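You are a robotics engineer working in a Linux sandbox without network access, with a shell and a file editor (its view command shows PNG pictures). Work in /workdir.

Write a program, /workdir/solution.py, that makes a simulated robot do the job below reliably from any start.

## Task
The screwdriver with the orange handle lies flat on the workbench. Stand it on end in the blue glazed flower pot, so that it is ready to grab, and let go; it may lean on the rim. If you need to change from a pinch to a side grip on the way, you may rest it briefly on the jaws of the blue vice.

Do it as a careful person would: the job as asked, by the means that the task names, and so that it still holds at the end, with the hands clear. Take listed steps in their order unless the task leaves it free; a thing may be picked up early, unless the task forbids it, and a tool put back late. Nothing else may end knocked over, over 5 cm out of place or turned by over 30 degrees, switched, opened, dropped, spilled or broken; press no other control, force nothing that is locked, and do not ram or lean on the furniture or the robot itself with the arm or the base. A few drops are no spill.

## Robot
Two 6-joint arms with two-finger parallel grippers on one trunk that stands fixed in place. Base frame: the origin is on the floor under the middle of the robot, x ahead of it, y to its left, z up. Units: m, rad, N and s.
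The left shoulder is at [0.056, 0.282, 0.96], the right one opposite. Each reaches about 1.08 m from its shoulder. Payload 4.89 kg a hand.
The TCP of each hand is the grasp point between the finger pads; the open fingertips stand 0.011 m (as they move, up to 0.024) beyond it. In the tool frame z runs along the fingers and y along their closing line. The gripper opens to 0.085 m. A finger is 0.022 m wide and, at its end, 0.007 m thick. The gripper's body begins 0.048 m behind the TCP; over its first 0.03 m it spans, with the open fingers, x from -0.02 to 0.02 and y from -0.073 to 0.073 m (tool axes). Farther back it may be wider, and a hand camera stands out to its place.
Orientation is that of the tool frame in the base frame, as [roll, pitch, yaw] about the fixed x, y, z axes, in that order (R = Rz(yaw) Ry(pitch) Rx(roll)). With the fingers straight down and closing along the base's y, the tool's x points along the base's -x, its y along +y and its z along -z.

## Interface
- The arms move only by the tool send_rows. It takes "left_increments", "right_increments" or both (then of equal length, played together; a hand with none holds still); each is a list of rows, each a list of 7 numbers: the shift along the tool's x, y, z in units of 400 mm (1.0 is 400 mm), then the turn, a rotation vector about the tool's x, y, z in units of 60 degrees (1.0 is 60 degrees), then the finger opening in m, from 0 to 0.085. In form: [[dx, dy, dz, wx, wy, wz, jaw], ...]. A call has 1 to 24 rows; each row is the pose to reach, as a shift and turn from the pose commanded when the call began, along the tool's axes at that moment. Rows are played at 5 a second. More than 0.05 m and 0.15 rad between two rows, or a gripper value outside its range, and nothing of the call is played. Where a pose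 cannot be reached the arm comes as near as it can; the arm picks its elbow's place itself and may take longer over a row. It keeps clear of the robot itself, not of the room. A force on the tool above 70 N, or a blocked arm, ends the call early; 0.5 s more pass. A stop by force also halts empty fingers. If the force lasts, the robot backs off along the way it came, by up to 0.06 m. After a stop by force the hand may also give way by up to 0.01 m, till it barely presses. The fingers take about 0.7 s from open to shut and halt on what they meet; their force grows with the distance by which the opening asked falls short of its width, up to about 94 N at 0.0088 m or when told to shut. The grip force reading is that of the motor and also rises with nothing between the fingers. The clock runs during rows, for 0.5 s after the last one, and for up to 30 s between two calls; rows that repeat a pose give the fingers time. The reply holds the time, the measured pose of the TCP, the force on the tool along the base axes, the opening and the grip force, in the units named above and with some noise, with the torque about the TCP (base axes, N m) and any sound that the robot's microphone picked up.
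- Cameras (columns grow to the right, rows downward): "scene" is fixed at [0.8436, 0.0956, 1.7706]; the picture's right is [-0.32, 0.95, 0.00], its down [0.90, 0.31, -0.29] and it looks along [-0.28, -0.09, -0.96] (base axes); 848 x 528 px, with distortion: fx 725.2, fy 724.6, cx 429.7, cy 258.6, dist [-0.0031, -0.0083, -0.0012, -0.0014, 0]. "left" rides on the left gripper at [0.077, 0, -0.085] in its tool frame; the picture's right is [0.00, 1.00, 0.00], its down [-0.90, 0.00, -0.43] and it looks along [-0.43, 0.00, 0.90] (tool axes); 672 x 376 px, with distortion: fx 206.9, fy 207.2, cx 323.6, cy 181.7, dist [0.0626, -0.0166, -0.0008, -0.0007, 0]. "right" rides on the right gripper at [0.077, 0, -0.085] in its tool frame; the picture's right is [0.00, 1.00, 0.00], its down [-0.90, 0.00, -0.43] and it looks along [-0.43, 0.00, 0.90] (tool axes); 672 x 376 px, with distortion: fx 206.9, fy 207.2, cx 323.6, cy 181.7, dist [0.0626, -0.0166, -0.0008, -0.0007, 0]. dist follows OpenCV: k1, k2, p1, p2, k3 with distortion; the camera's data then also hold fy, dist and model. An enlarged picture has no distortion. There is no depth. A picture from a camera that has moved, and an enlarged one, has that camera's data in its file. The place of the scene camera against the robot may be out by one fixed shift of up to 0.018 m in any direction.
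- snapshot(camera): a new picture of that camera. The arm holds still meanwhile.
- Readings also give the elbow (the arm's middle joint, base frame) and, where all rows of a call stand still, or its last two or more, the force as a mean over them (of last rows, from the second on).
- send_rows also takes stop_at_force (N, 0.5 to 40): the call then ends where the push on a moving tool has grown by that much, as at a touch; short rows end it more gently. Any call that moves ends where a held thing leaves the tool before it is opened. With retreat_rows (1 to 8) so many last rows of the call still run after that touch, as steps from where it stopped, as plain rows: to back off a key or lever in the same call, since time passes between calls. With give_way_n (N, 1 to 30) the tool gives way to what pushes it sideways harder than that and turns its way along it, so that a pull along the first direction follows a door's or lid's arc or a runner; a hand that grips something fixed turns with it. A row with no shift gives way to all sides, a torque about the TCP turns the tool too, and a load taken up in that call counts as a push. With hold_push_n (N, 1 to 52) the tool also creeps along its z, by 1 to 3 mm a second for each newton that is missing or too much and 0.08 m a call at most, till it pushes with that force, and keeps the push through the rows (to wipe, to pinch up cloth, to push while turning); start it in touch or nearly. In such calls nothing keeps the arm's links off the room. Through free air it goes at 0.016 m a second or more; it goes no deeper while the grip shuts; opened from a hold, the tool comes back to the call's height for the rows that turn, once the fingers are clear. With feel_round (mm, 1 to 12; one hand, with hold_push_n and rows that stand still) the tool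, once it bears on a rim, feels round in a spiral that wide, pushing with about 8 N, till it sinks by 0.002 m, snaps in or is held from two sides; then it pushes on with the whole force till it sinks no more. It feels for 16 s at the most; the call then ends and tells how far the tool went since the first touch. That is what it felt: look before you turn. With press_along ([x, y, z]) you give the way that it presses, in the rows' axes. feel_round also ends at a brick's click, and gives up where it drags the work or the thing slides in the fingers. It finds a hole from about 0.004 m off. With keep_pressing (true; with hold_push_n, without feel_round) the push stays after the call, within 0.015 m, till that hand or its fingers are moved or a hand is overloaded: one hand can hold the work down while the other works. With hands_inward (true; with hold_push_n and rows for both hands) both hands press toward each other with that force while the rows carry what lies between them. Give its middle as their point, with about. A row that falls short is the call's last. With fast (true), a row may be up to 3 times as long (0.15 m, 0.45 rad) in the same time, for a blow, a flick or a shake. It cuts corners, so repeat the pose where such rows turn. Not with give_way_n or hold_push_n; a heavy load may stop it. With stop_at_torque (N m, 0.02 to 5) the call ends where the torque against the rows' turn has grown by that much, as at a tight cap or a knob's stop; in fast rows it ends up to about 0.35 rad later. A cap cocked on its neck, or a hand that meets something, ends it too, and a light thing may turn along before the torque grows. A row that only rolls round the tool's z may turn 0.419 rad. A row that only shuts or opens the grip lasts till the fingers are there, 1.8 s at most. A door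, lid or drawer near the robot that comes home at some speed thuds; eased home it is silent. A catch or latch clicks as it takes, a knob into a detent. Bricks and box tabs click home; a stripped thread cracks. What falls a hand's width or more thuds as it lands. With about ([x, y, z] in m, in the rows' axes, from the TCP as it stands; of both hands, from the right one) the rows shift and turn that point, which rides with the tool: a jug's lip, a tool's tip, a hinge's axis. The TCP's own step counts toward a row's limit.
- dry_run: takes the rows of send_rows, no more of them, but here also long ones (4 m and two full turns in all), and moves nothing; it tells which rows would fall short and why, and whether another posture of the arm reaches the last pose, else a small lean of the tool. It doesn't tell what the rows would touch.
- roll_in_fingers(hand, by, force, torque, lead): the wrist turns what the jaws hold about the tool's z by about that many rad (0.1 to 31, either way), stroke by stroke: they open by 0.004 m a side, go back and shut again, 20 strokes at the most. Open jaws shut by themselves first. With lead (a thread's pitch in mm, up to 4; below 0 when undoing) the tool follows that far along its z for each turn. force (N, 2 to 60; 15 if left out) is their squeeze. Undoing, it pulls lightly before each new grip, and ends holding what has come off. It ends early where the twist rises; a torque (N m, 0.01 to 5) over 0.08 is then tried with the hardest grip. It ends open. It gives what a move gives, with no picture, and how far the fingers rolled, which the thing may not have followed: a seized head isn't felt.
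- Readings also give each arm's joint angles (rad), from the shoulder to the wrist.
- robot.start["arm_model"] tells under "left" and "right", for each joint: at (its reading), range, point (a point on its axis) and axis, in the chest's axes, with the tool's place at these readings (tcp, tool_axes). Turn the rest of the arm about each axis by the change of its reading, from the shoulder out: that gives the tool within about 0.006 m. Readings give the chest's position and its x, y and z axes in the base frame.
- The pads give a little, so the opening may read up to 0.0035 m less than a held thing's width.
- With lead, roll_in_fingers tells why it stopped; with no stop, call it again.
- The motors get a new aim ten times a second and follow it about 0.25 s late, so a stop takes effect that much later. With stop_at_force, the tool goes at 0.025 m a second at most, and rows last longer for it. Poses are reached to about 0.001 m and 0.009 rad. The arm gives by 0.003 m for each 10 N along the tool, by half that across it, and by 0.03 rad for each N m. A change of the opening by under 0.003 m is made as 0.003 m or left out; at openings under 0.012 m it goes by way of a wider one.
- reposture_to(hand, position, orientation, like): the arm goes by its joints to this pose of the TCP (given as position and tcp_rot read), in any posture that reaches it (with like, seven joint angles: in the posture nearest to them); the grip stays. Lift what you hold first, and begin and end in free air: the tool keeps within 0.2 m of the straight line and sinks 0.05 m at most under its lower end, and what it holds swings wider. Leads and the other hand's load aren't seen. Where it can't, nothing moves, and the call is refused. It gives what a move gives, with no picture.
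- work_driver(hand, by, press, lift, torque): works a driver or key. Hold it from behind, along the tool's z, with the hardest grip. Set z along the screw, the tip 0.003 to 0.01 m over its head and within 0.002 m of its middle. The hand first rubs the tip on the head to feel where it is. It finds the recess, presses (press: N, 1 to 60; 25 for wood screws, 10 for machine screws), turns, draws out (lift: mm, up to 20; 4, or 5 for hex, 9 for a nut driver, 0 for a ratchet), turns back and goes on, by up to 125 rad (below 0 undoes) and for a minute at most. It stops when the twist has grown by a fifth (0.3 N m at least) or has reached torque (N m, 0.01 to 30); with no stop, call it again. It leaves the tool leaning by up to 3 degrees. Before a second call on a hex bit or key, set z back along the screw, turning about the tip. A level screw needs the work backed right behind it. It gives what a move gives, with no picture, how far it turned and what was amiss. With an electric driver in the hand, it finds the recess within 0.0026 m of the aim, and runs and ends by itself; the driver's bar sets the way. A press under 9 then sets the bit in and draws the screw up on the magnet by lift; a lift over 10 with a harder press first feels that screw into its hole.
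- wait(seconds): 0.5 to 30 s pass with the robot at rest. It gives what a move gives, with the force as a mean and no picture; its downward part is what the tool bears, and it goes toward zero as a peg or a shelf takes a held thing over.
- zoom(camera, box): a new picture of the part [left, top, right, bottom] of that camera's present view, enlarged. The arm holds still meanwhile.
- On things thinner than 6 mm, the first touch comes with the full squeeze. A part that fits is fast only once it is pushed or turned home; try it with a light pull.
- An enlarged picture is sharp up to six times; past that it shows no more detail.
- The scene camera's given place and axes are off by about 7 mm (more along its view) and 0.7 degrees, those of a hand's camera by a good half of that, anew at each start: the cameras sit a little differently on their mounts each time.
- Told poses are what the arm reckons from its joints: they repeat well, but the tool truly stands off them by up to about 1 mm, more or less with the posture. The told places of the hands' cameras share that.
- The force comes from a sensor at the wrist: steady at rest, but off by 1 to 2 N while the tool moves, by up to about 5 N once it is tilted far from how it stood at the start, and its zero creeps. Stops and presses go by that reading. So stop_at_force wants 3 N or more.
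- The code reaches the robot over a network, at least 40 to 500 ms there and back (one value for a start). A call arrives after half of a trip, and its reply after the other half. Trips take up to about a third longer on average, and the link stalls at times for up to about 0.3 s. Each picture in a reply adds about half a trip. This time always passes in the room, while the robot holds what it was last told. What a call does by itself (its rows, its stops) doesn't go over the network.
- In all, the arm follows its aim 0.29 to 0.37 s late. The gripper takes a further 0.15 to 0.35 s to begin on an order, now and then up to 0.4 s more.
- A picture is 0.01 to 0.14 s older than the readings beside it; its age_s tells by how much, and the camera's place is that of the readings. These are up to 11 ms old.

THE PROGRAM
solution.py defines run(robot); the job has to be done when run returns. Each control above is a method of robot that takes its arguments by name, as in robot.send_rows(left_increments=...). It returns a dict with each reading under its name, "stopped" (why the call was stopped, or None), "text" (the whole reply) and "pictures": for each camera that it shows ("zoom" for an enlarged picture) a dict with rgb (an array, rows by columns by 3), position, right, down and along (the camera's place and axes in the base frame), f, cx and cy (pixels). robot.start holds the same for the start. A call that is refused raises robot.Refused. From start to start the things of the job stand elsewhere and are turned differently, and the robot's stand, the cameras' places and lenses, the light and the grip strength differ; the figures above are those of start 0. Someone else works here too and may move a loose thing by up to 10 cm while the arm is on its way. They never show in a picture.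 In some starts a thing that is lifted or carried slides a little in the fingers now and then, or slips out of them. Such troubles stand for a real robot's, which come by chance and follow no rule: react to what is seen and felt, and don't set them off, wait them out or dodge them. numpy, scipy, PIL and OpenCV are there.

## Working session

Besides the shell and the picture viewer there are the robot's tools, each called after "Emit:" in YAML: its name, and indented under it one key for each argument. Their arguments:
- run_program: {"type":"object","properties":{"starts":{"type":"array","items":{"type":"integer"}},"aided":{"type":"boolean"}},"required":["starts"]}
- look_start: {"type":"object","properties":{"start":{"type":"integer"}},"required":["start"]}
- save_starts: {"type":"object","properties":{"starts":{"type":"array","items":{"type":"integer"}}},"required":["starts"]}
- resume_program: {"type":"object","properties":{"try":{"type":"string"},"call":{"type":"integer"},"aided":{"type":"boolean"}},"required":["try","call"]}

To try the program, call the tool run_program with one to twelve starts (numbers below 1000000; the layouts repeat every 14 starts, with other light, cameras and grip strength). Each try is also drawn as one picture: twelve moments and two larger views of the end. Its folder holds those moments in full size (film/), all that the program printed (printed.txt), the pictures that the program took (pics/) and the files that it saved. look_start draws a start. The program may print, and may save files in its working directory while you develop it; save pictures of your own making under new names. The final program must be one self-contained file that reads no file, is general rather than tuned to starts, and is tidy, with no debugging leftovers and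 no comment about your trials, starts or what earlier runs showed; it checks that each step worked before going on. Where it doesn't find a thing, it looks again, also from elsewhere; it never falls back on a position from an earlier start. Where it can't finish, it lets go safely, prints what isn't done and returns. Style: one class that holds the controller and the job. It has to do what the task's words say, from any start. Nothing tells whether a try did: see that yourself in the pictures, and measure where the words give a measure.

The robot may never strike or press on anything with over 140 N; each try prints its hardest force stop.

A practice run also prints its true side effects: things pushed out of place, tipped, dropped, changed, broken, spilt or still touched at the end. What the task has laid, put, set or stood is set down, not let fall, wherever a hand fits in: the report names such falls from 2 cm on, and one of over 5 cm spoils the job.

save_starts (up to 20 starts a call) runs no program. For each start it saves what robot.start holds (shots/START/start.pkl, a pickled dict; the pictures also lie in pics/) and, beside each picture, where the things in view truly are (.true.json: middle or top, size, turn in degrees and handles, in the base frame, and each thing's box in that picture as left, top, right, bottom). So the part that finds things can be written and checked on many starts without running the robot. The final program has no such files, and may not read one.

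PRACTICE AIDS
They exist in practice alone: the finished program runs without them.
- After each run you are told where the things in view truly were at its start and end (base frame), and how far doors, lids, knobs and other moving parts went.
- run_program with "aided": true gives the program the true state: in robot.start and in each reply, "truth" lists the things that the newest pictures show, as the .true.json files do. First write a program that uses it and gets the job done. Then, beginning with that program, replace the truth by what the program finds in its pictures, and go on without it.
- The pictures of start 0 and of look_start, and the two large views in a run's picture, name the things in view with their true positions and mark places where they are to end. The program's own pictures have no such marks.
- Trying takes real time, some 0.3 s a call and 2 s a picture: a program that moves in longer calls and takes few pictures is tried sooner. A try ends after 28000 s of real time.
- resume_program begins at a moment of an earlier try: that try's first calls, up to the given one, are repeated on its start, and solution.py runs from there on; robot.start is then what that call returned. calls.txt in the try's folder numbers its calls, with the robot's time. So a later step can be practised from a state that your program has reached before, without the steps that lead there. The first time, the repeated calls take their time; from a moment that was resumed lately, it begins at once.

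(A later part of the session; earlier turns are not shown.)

View /workdir/runs/031_start118/film.png

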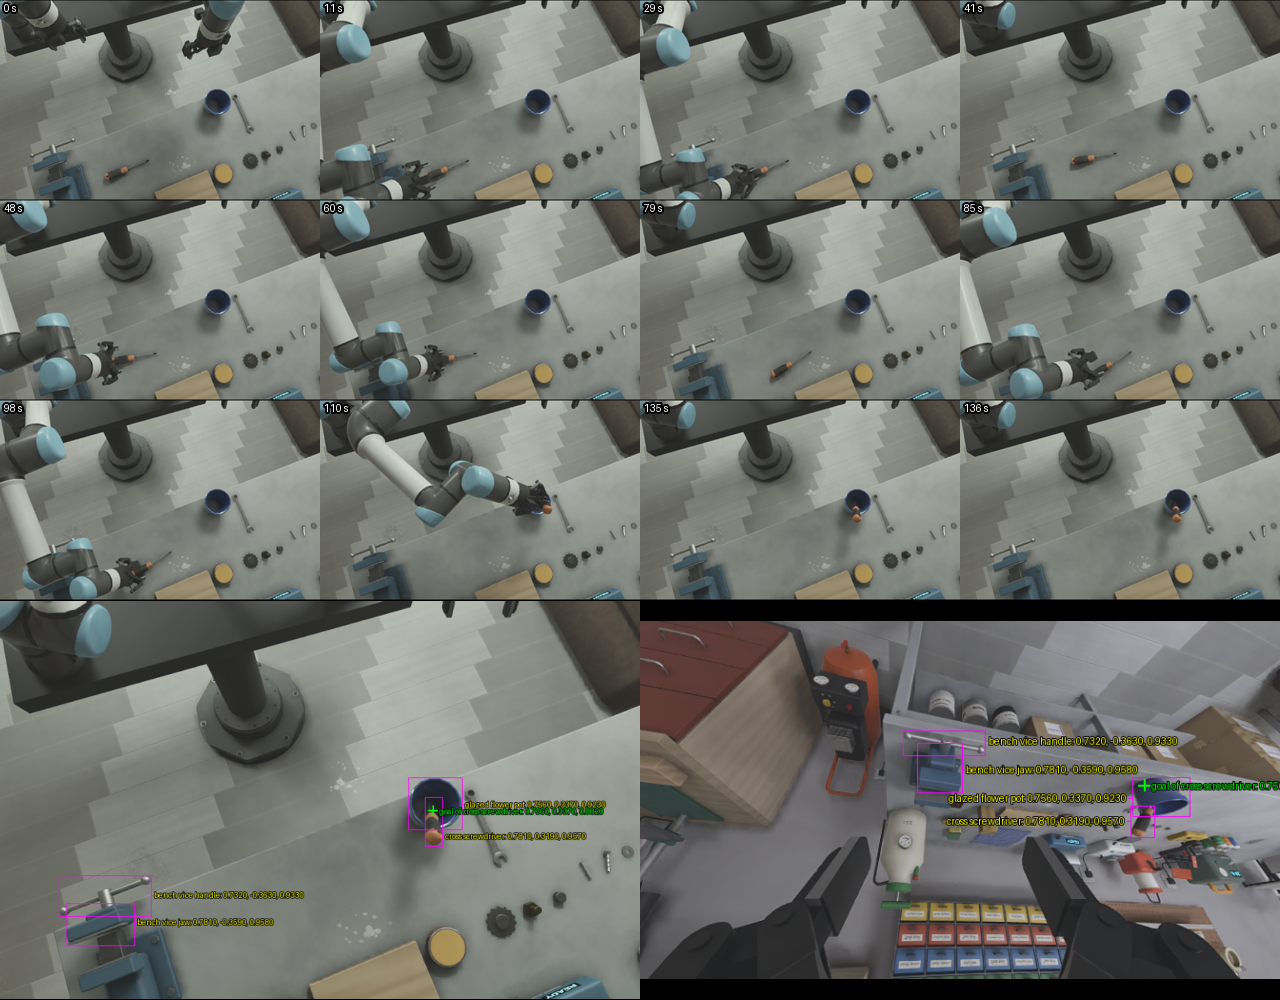

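View /workdir/runs/031_start112/film.png

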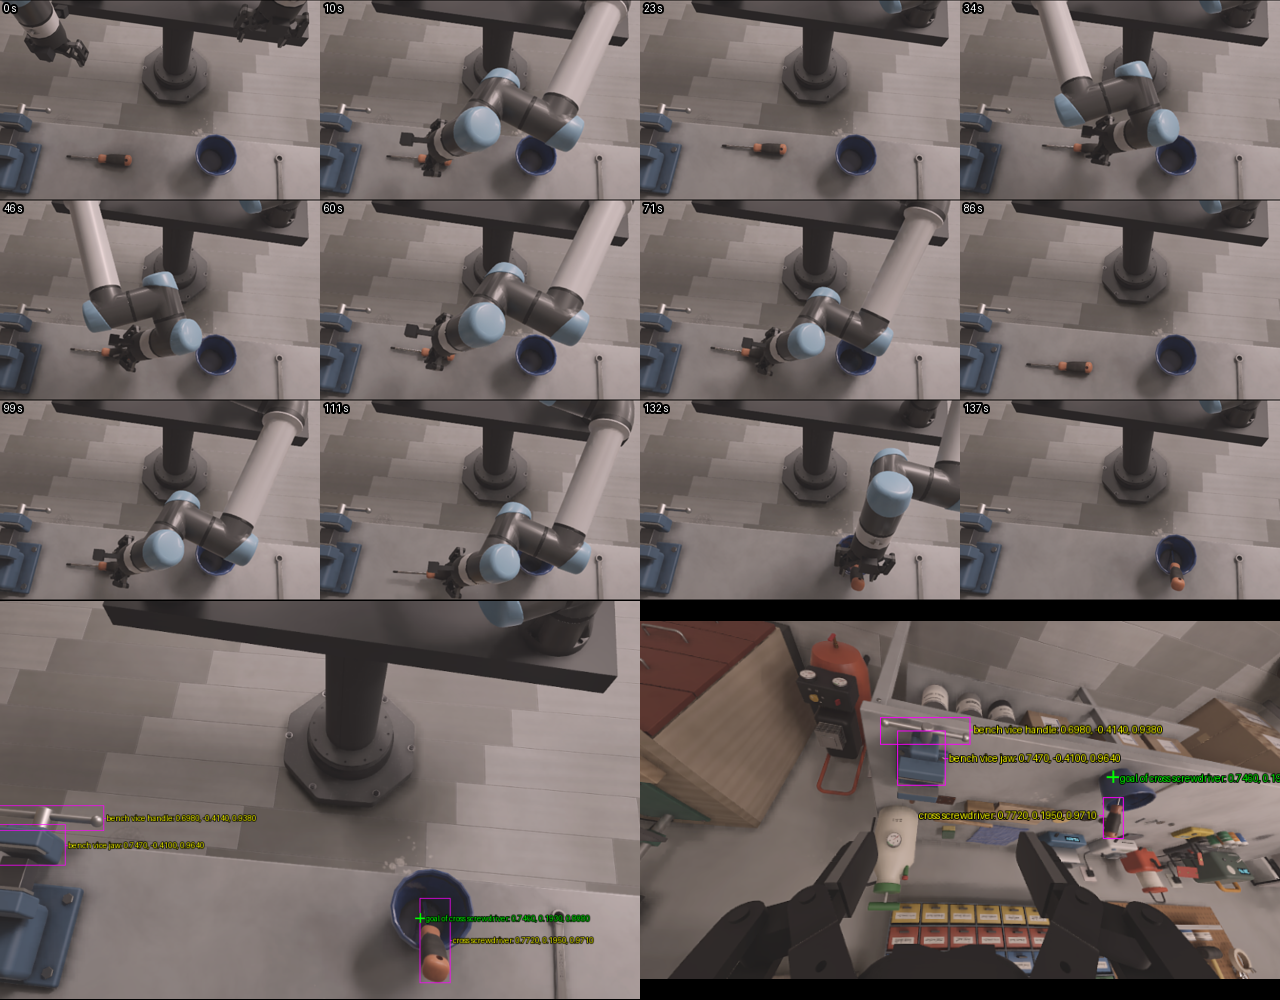

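Emit:
run_program:
  starts: [124,125,1260,2311,3404,4567,5688,6795,7832,8953,90210,654321]

```text
start 124: the program ran to its end; ended at 61 s after 35 calls; force stops 0; side effects: none; picture: runs/032_start124/film.png
truly, at the start (base frame, m): cross screwdriver middle [0.776, -0.062, 0.887], turned 102.0 degrees; blue pot top [0.84, 0.148, 0.876], turned 97.0 degrees; bench vice handle middle [0.701, -0.369, 0.926], turned to 0.0 degrees (shut 0.0, open 360.0); bench vice jaw middle [0.751, -0.367, 0.952], slid to 0.0 (shut -0.02, open 0.052); glazed flower pot middle [0.84, 0.148, 0.919], turned 97.0 degrees
truly, at the end (base frame, m): cross screwdriver middle [0.857, 0.128, 0.962], turned 131.0 degrees; blue pot top [0.84, 0.148, 0.876], turned 97.0 degrees; bench vice handle middle [0.701, -0.369, 0.926], turned to 0.0 degrees (shut 0.0, open 360.0); bench vice jaw middle [0.751, -0.367, 0.952], slid to 0.0 (shut -0.02, open 0.052)
truly, parts that move: bench vice handle turns from 0 (shut) to 360 (open) degrees: 0 at the start, 0 to 0 on the way, 0 at the end; bench vice jaw slides from -20 (shut) to 52 (open) mm: 0 at the start, 0 to 0 on the way, 0 at the end; ultrasonic cleaner switch turns from 0 (shut) to 50 (open) degrees: -0 at the start, -0 to -0 on the way, -0 at the end
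The screwdriver stands in the pot.

start 125: the program ran to its end; ended at 90 s after 47 calls; force stops 0; side effects: none; picture: runs/032_start125/film.png
truly, at the start (base frame, m): cross screwdriver middle [0.912, -0.152, 0.895], turned 4.0 degrees; blue pot top [0.919, -0.05, 0.885], turned -93.0 degrees; bench vice handle middle [0.764, -0.326, 0.935], turned to 0.0 degrees (shut 0.0, open 360.0); bench vice jaw middle [0.813, -0.321, 0.961], slid to 0.0 (shut -0.02, open 0.052); spanner middle [0.856, 0.216, 0.884], turned 6.0 degrees
truly, at the end (base frame, m): cross screwdriver middle [0.93, -0.075, 0.963], turned 128.0 degrees; blue pot top [0.92, -0.051, 0.885], turned -94.0 degrees; bench vice handle middle [0.764, -0.326, 0.935], turned to 0.0 degrees (shut 0.0, open 360.0); bench vice jaw middle [0.813, -0.321, 0.961], slid to 0.0 (shut -0.02, open 0.052)
truly, parts that move: bench vice handle turns from 0 (shut) to 360 (open) degrees: 0 at the start, 0 to 0 on the way, 0 at the end; bench vice jaw slides from -20 (shut) to 52 (open) mm: 0 at the start, 0 to 0 on the way, 0 at the end; garden pressure sprayer relief button slides from 0 (shut) to 6 (open) mm: -0 at the start, -0 to -0 on the way, -0 at the end; garden pressure sprayer pump handle slides from 0 (shut) to 140 (open) mm: -0 at the start, -0 to -0 on the way, -0 at the end
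Trying again: the screwdriver is no longer under the hand.
The screwdriver stands in the pot.

start 1260: the program ran to its end; ended at 67 s after 36 calls; force stops 0; side effects: none; picture: runs/032_start1260/film.png
truly, at the start (base frame, m): cross screwdriver middle [0.8, -0.149, 0.898], turned -84.0 degrees; blue pot top [0.745, 0.193, 0.888], turned 5.0 degrees; glazed flower pot middle [0.745, 0.193, 0.931], turned 5.0 degrees; bench vice handle middle [0.697, -0.414, 0.938], turned to 0.0 degrees (shut 0.0, open 360.0); bench vice jaw middle [0.747, -0.41, 0.964], slid to 0.0 (shut -0.02, open 0.052)
truly, at the end (base frame, m): cross screwdriver middle [0.772, 0.193, 0.971], turned 180.0 degrees; blue pot top [0.746, 0.193, 0.888], turned 3.0 degrees; bench vice handle middle [0.697, -0.414, 0.938], turned to 0.0 degrees (shut 0.0, open 360.0); bench vice jaw middle [0.747, -0.41, 0.964], slid to 0.0 (shut -0.02, open 0.052)
truly, parts that move: bench vice handle turns from 0 (shut) to 360 (open) degrees: 0 at the start, 0 to 0 on the way, 0 at the end; bench vice jaw slides from -20 (shut) to 52 (open) mm: 0 at the start, 0 to 0 on the way, 0 at the end; ultrasonic cleaner switch turns from 0 (shut) to 50 (open) degrees: -0 at the start, -0 to -0 on the way, -0 at the end
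The screwdriver stands in the pot.

start 2311: the program ran to its end; ended at 55 s after 37 calls; force stops 0; side effects: none; picture: runs/032_start2311/film.png
truly, at the start (base frame, m): cross screwdriver middle [0.903, -0.301, 0.896], turned -14.0 degrees; blue pot top [0.799, -0.056, 0.886], turned -15.0 degrees; bench vice handle middle [0.722, -0.448, 0.936], turned to 0.0 degrees (shut 0.0, open 360.0); bench vice jaw middle [0.772, -0.448, 0.962], slid to 0.0 (shut -0.02, open 0.052); glazed flower pot middle [0.799, -0.056, 0.925], turned -15.0 degrees; spanner middle [0.864, 0.207, 0.885], turned 1.0 degrees
truly, at the end (base frame, m): cross screwdriver middle [0.817, -0.072, 0.964], turned 134.0 degrees; blue pot top [0.799, -0.056, 0.886], turned -15.0 degrees; bench vice handle middle [0.722, -0.448, 0.936], turned to 0.0 degrees (shut 0.0, open 360.0); bench vice jaw middle [0.772, -0.448, 0.962], slid to 0.0 (shut -0.02, open 0.052)
truly, parts that move: bench vice handle turns from 0 (shut) to 360 (open) degrees: 0 at the start, 0 to 0 on the way, 0 at the end; bench vice jaw slides from -20 (shut) to 52 (open) mm: 0 at the start, 0 to 0 on the way, 0 at the end; garden pressure sprayer relief button slides from 0 (shut) to 6 (open) mm: -0 at the start, -0 to -0 on the way, -0 at the end
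The screwdriver stands in the pot.

start 3404: the program ran to its end; ended at 59 s after 38 calls; force stops 0; side effects: none; picture: runs/032_start3404/film.png
truly, at the start (base frame, m): cross screwdriver middle [0.853, -0.215, 0.891], turned 13.0 degrees; blue pot top [0.967, 0.196, 0.881], turned -20.0 degrees; bench vice handle middle [0.689, -0.509, 0.932], turned to 0.0 degrees (shut 0.0, open 360.0); bench vice jaw middle [0.739, -0.514, 0.957], slid to 0.0 (shut -0.02, open 0.052)
truly, at the end (base frame, m): cross screwdriver middle [0.978, 0.219, 0.96], turned -126.0 degrees; blue pot top [0.967, 0.195, 0.881], turned -20.0 degrees; bench vice handle middle [0.689, -0.509, 0.932], turned to 0.0 degrees (shut 0.0, open 360.0); bench vice jaw middle [0.739, -0.514, 0.957], slid to 0.0 (shut -0.02, open 0.052)
truly, parts that move: bench vice handle turns from 0 (shut) to 360 (open) degrees: 0 at the start, 0 to 0 on the way, 0 at the end; bench vice jaw slides from -20 (shut) to 52 (open) mm: 0 at the start, 0 to 0 on the way, 0 at the end; ultrasonic cleaner switch turns from 0 (shut) to 50 (open) degrees: -0 at the start, -0 to -0 on the way, -0 at the end; ultrasonic cleaner lid turns from 0 (shut) to 95 (open) degrees: -0 at the start, -0 to -0 on the way, -0 at the end; label printer switch turns from 0 (shut) to 50 (open) degrees: -0 at the start, -0 to -0 on the way, -0 at the end
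The screwdriver stands in the pot.

start 4567: the program ran to its end; ended at 58 s after 36 calls; force stops 0; side effects: none; picture: runs/032_start4567/film.png
truly, at the start (base frame, m): cross screwdriver middle [0.745, -0.09, 0.901], turned -93.0 degrees; blue pot top [0.79, 0.108, 0.891], turned 51.0 degrees; bench vice handle middle [0.65, -0.5, 0.942], turned to 0.0 degrees (shut 0.0, open 360.0); glazed flower pot middle [0.79, 0.108, 0.931], turned 51.0 degrees; bench vice jaw middle [0.7, -0.504, 0.967], slid to 0.0 (shut -0.02, open 0.052); spanner middle [0.856, 0.31, 0.89], turned -4.0 degrees
truly, at the end (base frame, m): cross screwdriver middle [0.815, 0.109, 0.969], turned 180.0 degrees; blue pot top [0.79, 0.108, 0.891], turned 51.0 degrees; bench vice handle middle [0.65, -0.5, 0.942], turned to 0.0 degrees (shut 0.0, open 360.0); bench vice jaw middle [0.7, -0.504, 0.967], slid to 0.0 (shut -0.02, open 0.052)
truly, parts that move: bench vice handle turns from 0 (shut) to 360 (open) degrees: 0 at the start, 0 to 0 on the way, 0 at the end; bench vice jaw slides from -20 (shut) to 52 (open) mm: 0 at the start, 0 to 0 on the way, 0 at the end; ultrasonic cleaner switch turns from 0 (shut) to 50 (open) degrees: -0 at the start, -0 to -0 on the way, -0 at the end
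The screwdriver stands in the pot.

start 5688: the program ran to its end; ended at 76 s after 45 calls; force stops 0; side effects: none; picture: runs/032_start5688/film.png
truly, at the start (base frame, m): cross screwdriver middle [0.798, -0.151, 0.902], turned -13.0 degrees; blue pot top [0.839, -0.039, 0.893], turned -9.0 degrees; bench vice handle middle [0.628, -0.505, 0.943], turned to 0.0 degrees (shut 0.0, open 360.0); bench vice jaw middle [0.677, -0.51, 0.969], slid to 0.0 (shut -0.02, open 0.052); spanner middle [0.84, 0.114, 0.892], turned -6.0 degrees; glazed flower pot middle [0.839, -0.039, 0.932], turned -9.0 degrees
truly, at the end (base frame, m): cross screwdriver middle [0.857, -0.059, 0.968], turned 142.0 degrees; blue pot top [0.839, -0.039, 0.893], turned -9.0 degrees; bench vice jaw middle [0.677, -0.51, 0.969], slid to 0.0 (shut -0.02, open 0.052); bench vice handle middle [0.628, -0.505, 0.943], turned to 0.0 degrees (shut 0.0, open 360.0)
truly, parts that move: bench vice handle turns from 0 (shut) to 360 (open) degrees: 0 at the start, 0 to 0 on the way, 0 at the end; bench vice jaw slides from -20 (shut) to 52 (open) mm: 0 at the start, 0 to 0 on the way, 0 at the end; ultrasonic cleaner switch turns from 0 (shut) to 50 (open) degrees: -0 at the start, -0 to -0 on the way, -0 at the end
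Trying again: the screwdriver is no longer under the hand.
The screwdriver stands in the pot.

start 6795: the program ran to its end; ended at 127 s after 67 calls; force stops 0; side effects: none; picture: runs/032_start6795/film.png
truly, at the start (base frame, m): cross screwdriver middle [0.904, -0.31, 0.902], turned -61.0 degrees; blue pot top [0.829, -0.115, 0.892], turned -139.0 degrees; bench vice handle middle [0.703, -0.461, 0.942], turned to 0.0 degrees (shut 0.0, open 360.0); bench vice jaw middle [0.752, -0.466, 0.968], slid to 0.0 (shut -0.02, open 0.052)
truly, at the end (base frame, m): cross screwdriver middle [0.847, -0.093, 0.969], turned -142.0 degrees; blue pot top [0.83, -0.114, 0.892], turned -138.0 degrees; bench vice handle middle [0.703, -0.461, 0.942], turned to 0.0 degrees (shut 0.0, open 360.0); bench vice jaw middle [0.752, -0.466, 0.968], slid to 0.0 (shut -0.02, open 0.052)
truly, parts that move: bench vice handle turns from 0 (shut) to 360 (open) degrees: 0 at the start, 0 to 0 on the way, 0 at the end; bench vice jaw slides from -20 (shut) to 52 (open) mm: 0 at the start, 0 to 0 on the way, 0 at the end
Trying again: the screwdriver is no longer under the hand.
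Trying again: the screwdriver slipped out of the fingers.
The screwdriver stands in the pot.

start 7832: the program ran to its end; ended at 80 s after 47 calls; force stops 0; side effects: none; picture: runs/032_start7832/film.png
truly, at the start (base frame, m): cross screwdriver middle [0.903, -0.103, 0.892], turned 94.0 degrees; blue pot top [0.756, 0.337, 0.882], turned 15.0 degrees; glazed flower pot middle [0.756, 0.337, 0.923], turned 15.0 degrees; spanner middle [0.831, 0.453, 0.881], turned 4.0 degrees; bench vice handle middle [0.732, -0.363, 0.933], turned to 0.0 degrees (shut 0.0, open 360.0); bench vice jaw middle [0.781, -0.359, 0.958], slid to 0.0 (shut -0.02, open 0.052)
truly, at the end (base frame, m): cross screwdriver middle [0.779, 0.32, 0.96], turned 148.0 degrees; blue pot top [0.757, 0.337, 0.882], turned 14.0 degrees; bench vice handle middle [0.732, -0.363, 0.933], turned to 0.0 degrees (shut 0.0, open 360.0); bench vice jaw middle [0.781, -0.359, 0.958], slid to 0.0 (shut -0.02, open 0.052); glazed flower pot middle [0.757, 0.337, 0.923], turned 14.0 degrees
truly, parts that move: bench vice handle turns from 0 (shut) to 360 (open) degrees: 0 at the start, 0 to 0 on the way, 0 at the end; bench vice jaw slides from -20 (shut) to 52 (open) mm: 0 at the start, 0 to 0 on the way, 0 at the end; garden pressure sprayer relief button slides from 0 (shut) to 6 (open) mm: -0 at the start, -0 to -0 on the way, -0 at the end; ultrasonic cleaner switch turns from 0 (shut) to 50 (open) degrees: -0 at the start, -0 to -0 on the way, -0 at the end
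Trying again: the screwdriver is no longer under the hand.
The screwdriver stands in the pot.

start 8953: the program ran to its end; ended at 140 s after 74 calls; force stops 0; side effects: none; picture: runs/032_start8953/film.png
truly, at the start (base frame, m): cross screwdriver middle [0.926, -0.115, 0.891], turned 15.0 degrees; blue pot top [0.912, 0.172, 0.881], turned 110.0 degrees; bench vice handle middle [0.771, -0.338, 0.931], turned to 0.0 degrees (shut 0.0, open 360.0); bench vice jaw middle [0.821, -0.333, 0.957], slid to 0.0 (shut -0.02, open 0.052); glazed flower pot middle [0.912, 0.172, 0.92], turned 110.0 degrees; spanner middle [0.868, 0.297, 0.88], turned 5.0 degrees
truly, at the end (base frame, m): cross screwdriver middle [0.929, 0.192, 0.96], turned -139.0 degrees; blue pot top [0.914, 0.173, 0.881], turned 110.0 degrees; bench vice handle middle [0.771, -0.338, 0.931], turned to 0.0 degrees (shut 0.0, open 360.0); bench vice jaw middle [0.821, -0.333, 0.957], slid to 0.0 (shut -0.02, open 0.052)
truly, parts that move: bench vice handle turns from 0 (shut) to 360 (open) degrees: 0 at the start, 0 to 0 on the way, 0 at the end; bench vice jaw slides from -20 (shut) to 52 (open) mm: 0 at the start, 0 to 0 on the way, 0 at the end; garden pressure sprayer relief button slides from 0 (shut) to 6 (open) mm: -0 at the start, -0 to -0 on the way, -0 at the end; ultrasonic cleaner switch turns from 0 (shut) to 50 (open) degrees: -0 at the start, -0 to -0 on the way, -0 at the end
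Trying again: the screwdriver slipped out of the fingers.
Trying again: the screwdriver slipped out of the fingers.
The screwdriver stands in the pot.

start 90210: the program ran to its end; ended at 57 s after 36 calls; force stops 0; side effects: none; picture: runs/032_start90210/film.png
truly, at the start (base frame, m): cross screwdriver middle [0.793, 0.139, 0.894], turned -27.0 degrees; blue pot top [0.748, 0.308, 0.884], turned 175.0 degrees; glazed flower pot middle [0.748, 0.308, 0.926], turned 175.0 degrees; spanner middle [0.808, 0.44, 0.883], turned 6.0 degrees
truly, at the end (base frame, m): cross screwdriver middle [0.774, 0.306, 0.967], turned -180.0 degrees; blue pot top [0.747, 0.308, 0.884], turned 175.0 degrees; bench vice handle middle [0.743, -0.35, 0.934], turned to 0.0 degrees (shut 0.0, open 360.0); bench vice jaw middle [0.793, -0.345, 0.96], slid to 0.0 (shut -0.02, open 0.052); glazed flower pot middle [0.747, 0.308, 0.926], turned 175.0 degrees
truly, parts that move: bench vice jaw slides from -20 (shut) to 52 (open) mm: 0 at the start, 0 to 0 on the way, 0 at the end; bench vice handle turns from 0 (shut) to 360 (open) degrees: 0 at the start, 0 to 0 on the way, 0 at the end; ultrasonic cleaner switch turns from 0 (shut) to 50 (open) degrees: -0 at the start, -0 to -0 on the way, -0 at the end
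The screwdriver stands in the pot.

start 654321: the program ran to its end; ended at 53 s after 35 calls; force stops 0; side effects: none; picture: runs/032_start654321/film.png
truly, at the start (base frame, m): cross screwdriver middle [0.745, -0.09, 0.901], turned -93.0 degrees; blue pot top [0.79, 0.108, 0.891], turned 51.0 degrees; glazed flower pot middle [0.79, 0.108, 0.931], turned 51.0 degrees; bench vice handle middle [0.65, -0.5, 0.942], turned to 0.0 degrees (shut 0.0, open 360.0); bench vice jaw middle [0.7, -0.504, 0.967], slid to 0.0 (shut -0.02, open 0.052)
truly, at the end (base frame, m): cross screwdriver middle [0.816, 0.11, 0.969], turned 178.0 degrees; blue pot top [0.79, 0.108, 0.891], turned 50.0 degrees; bench vice handle middle [0.65, -0.5, 0.942], turned to 0.0 degrees (shut 0.0, open 360.0); bench vice jaw middle [0.7, -0.504, 0.967], slid to 0.0 (shut -0.02, open 0.052)
truly, parts that move: bench vice handle turns from 0 (shut) to 360 (open) degrees: 0 at the start, 0 to 0 on the way, 0 at the end; bench vice jaw slides from -20 (shut) to 52 (open) mm: 0 at the start, 0 to 0 on the way, 0 at the end; ultrasonic cleaner switch turns from 0 (shut) to 50 (open) degrees: -0 at the start, -0 to -0 on the way, -0 at the end
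The screwdriver stands in the pot.
```

```bash
cd /workdir && ls runs/032_start124 runs/032_start124/film && python3 - <<'E'
import glob,cv2,numpy as np
out=[]
for d in sorted(glob.glob('runs/03[12]_start*'),key=lambda s:int(s.split('start')[1])):
    im=cv2.resize(cv2.imread(d+'/film.png')[600:1000,:640],(480,300),interpolation=cv2.INTER_AREA)
    cv2.putText(im,d.split('start')[1],(5,22),0,.8,(0,255,255),2); out.append(im)
cv2.imwrite('my/ends_final.png',np.vstack([np.hstack(out[i:i+4]) for i in range(0,24,4)]))
E
cat runs/03[12]_start*/printed.txt | sort | uniq -c; grep -l slipped runs/03[12]_start*/printed.txt | wc -l; cat src/*.py | cmp - solution.py && echo same; tail -4 solution.py
```

```text
runs/032_start124:
calls.txt
film
film.png
pics
printed.txt
solution.py

runs/032_start124/film:
00_0s.png
01_5s.png
02_11s.png
03_17s.png
04_24s.png
05_29s.png
06_36s.png
07_42s.png
08_49s.png
09_55s.png
10_60s.png
11_61s.png
     24 The screwdriver stands in the pot.
      6 Trying again: the screwdriver is no longer under the hand.
      9 Trying again: the screwdriver slipped out of the fingers.
5
same


def run(robot):
    ScrewdriverJob(robot).run()
```

View /workdir/my/ends_final.png

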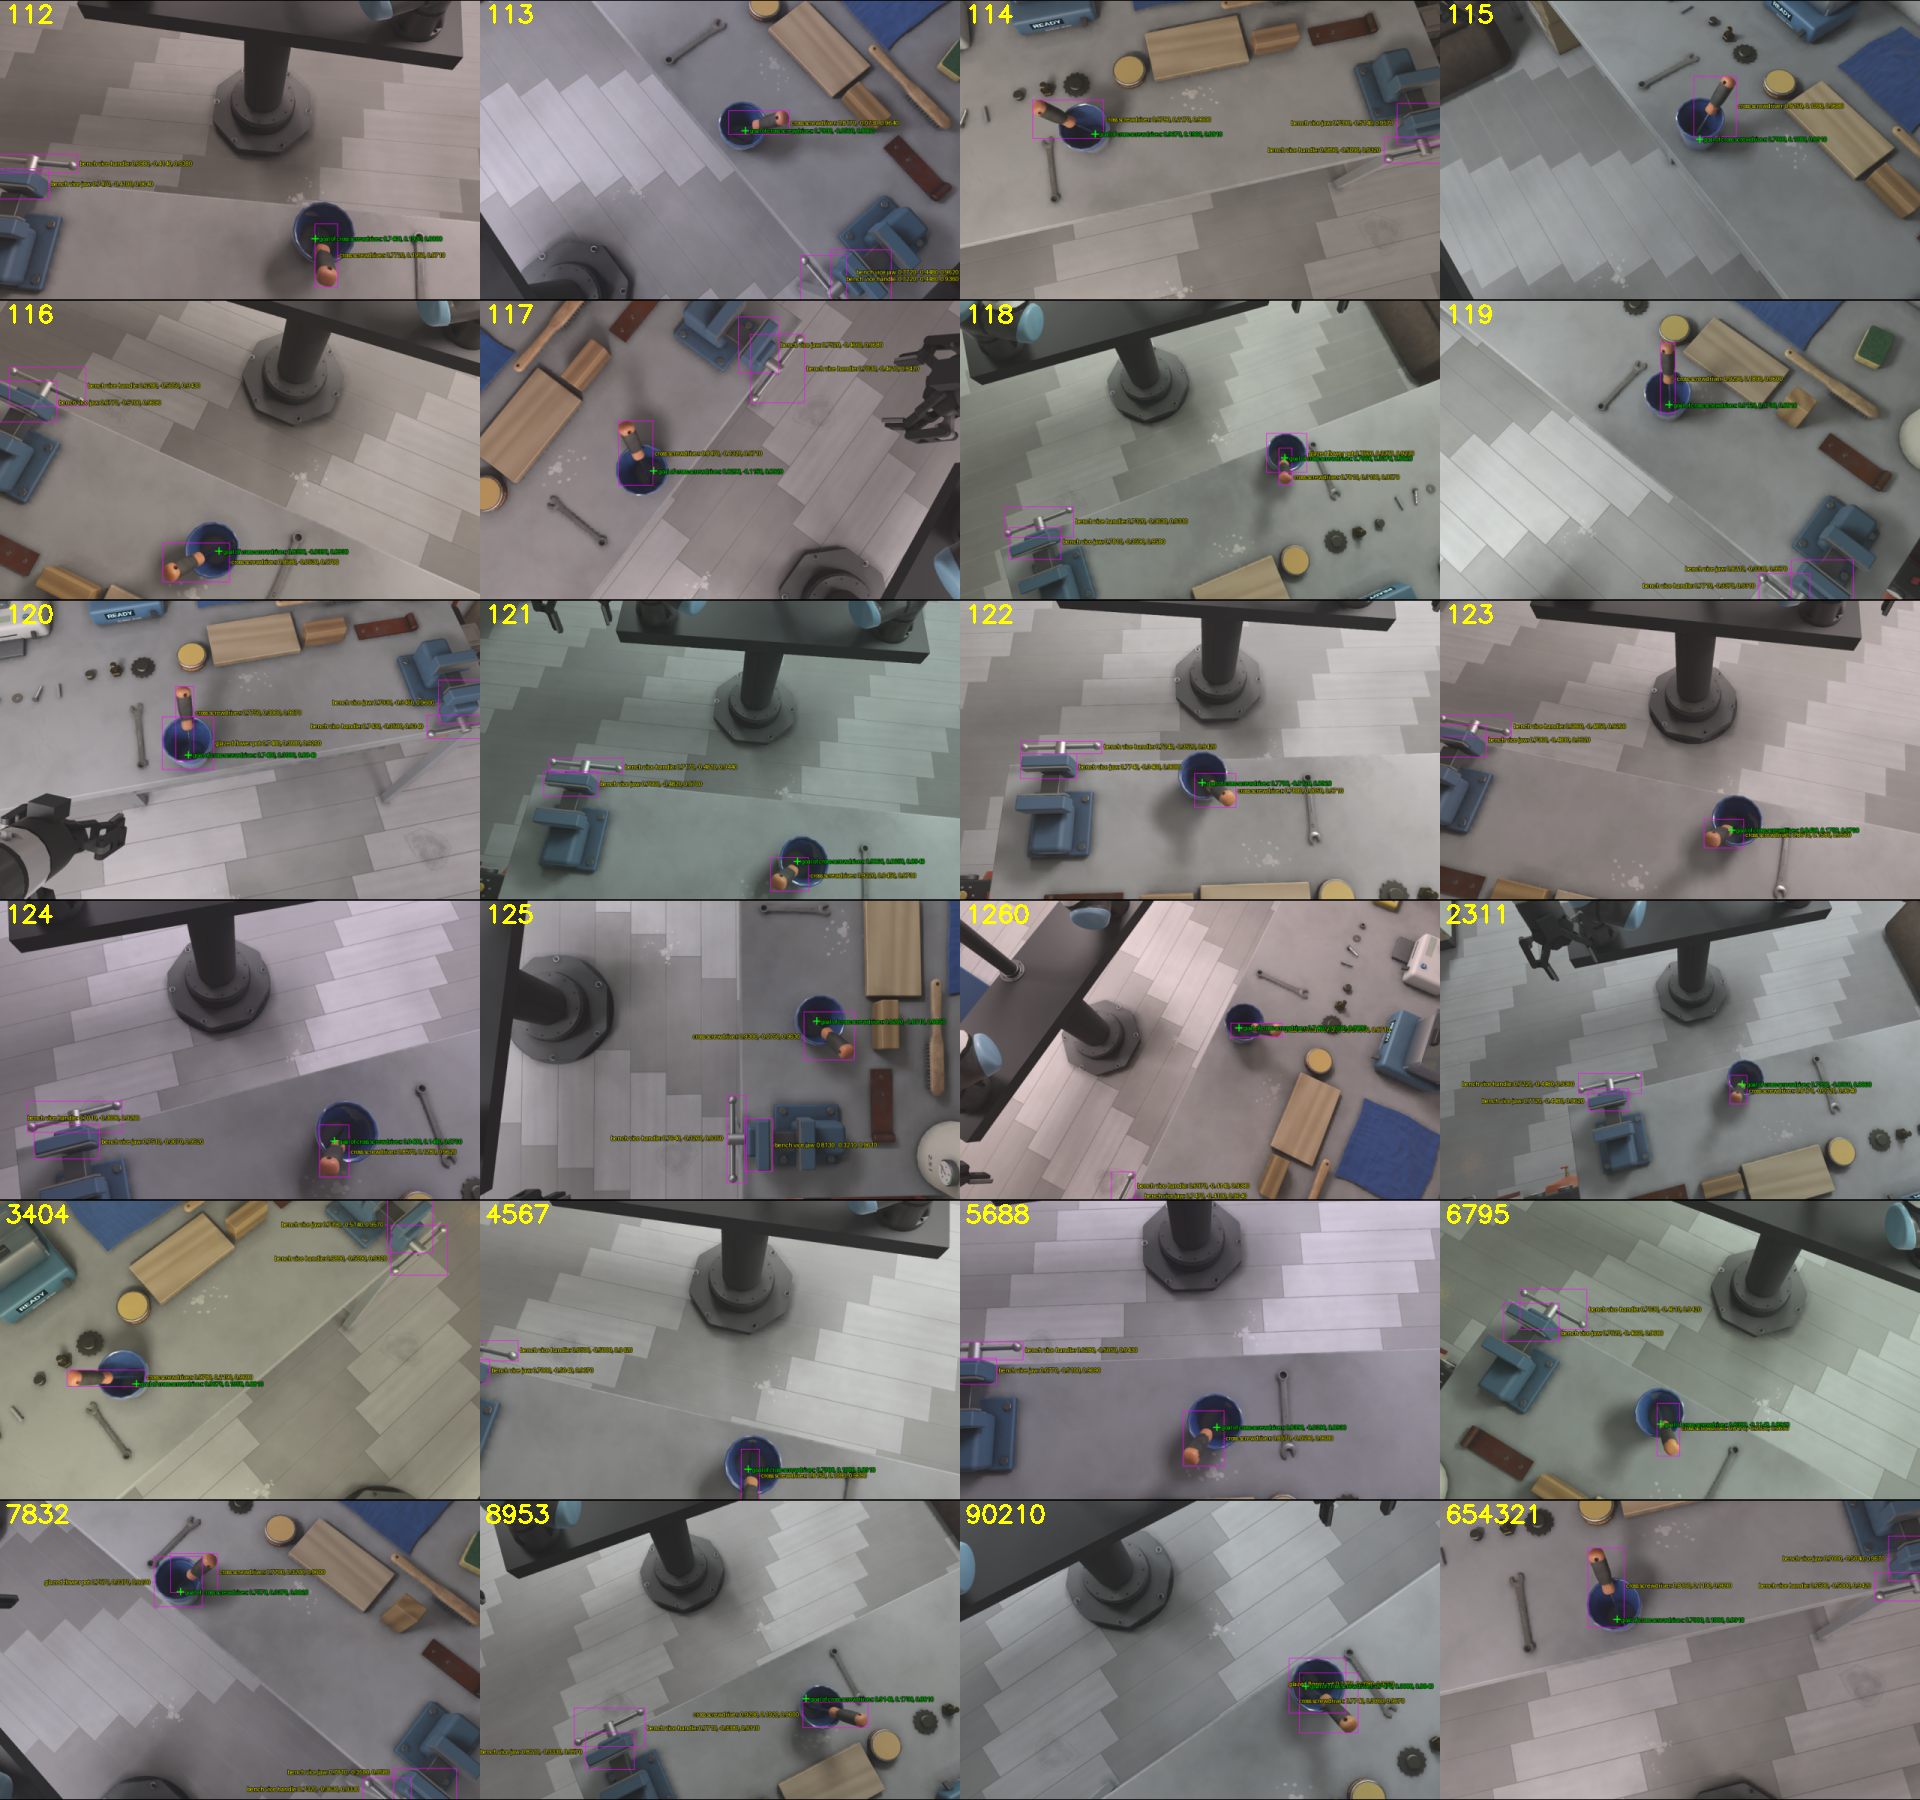

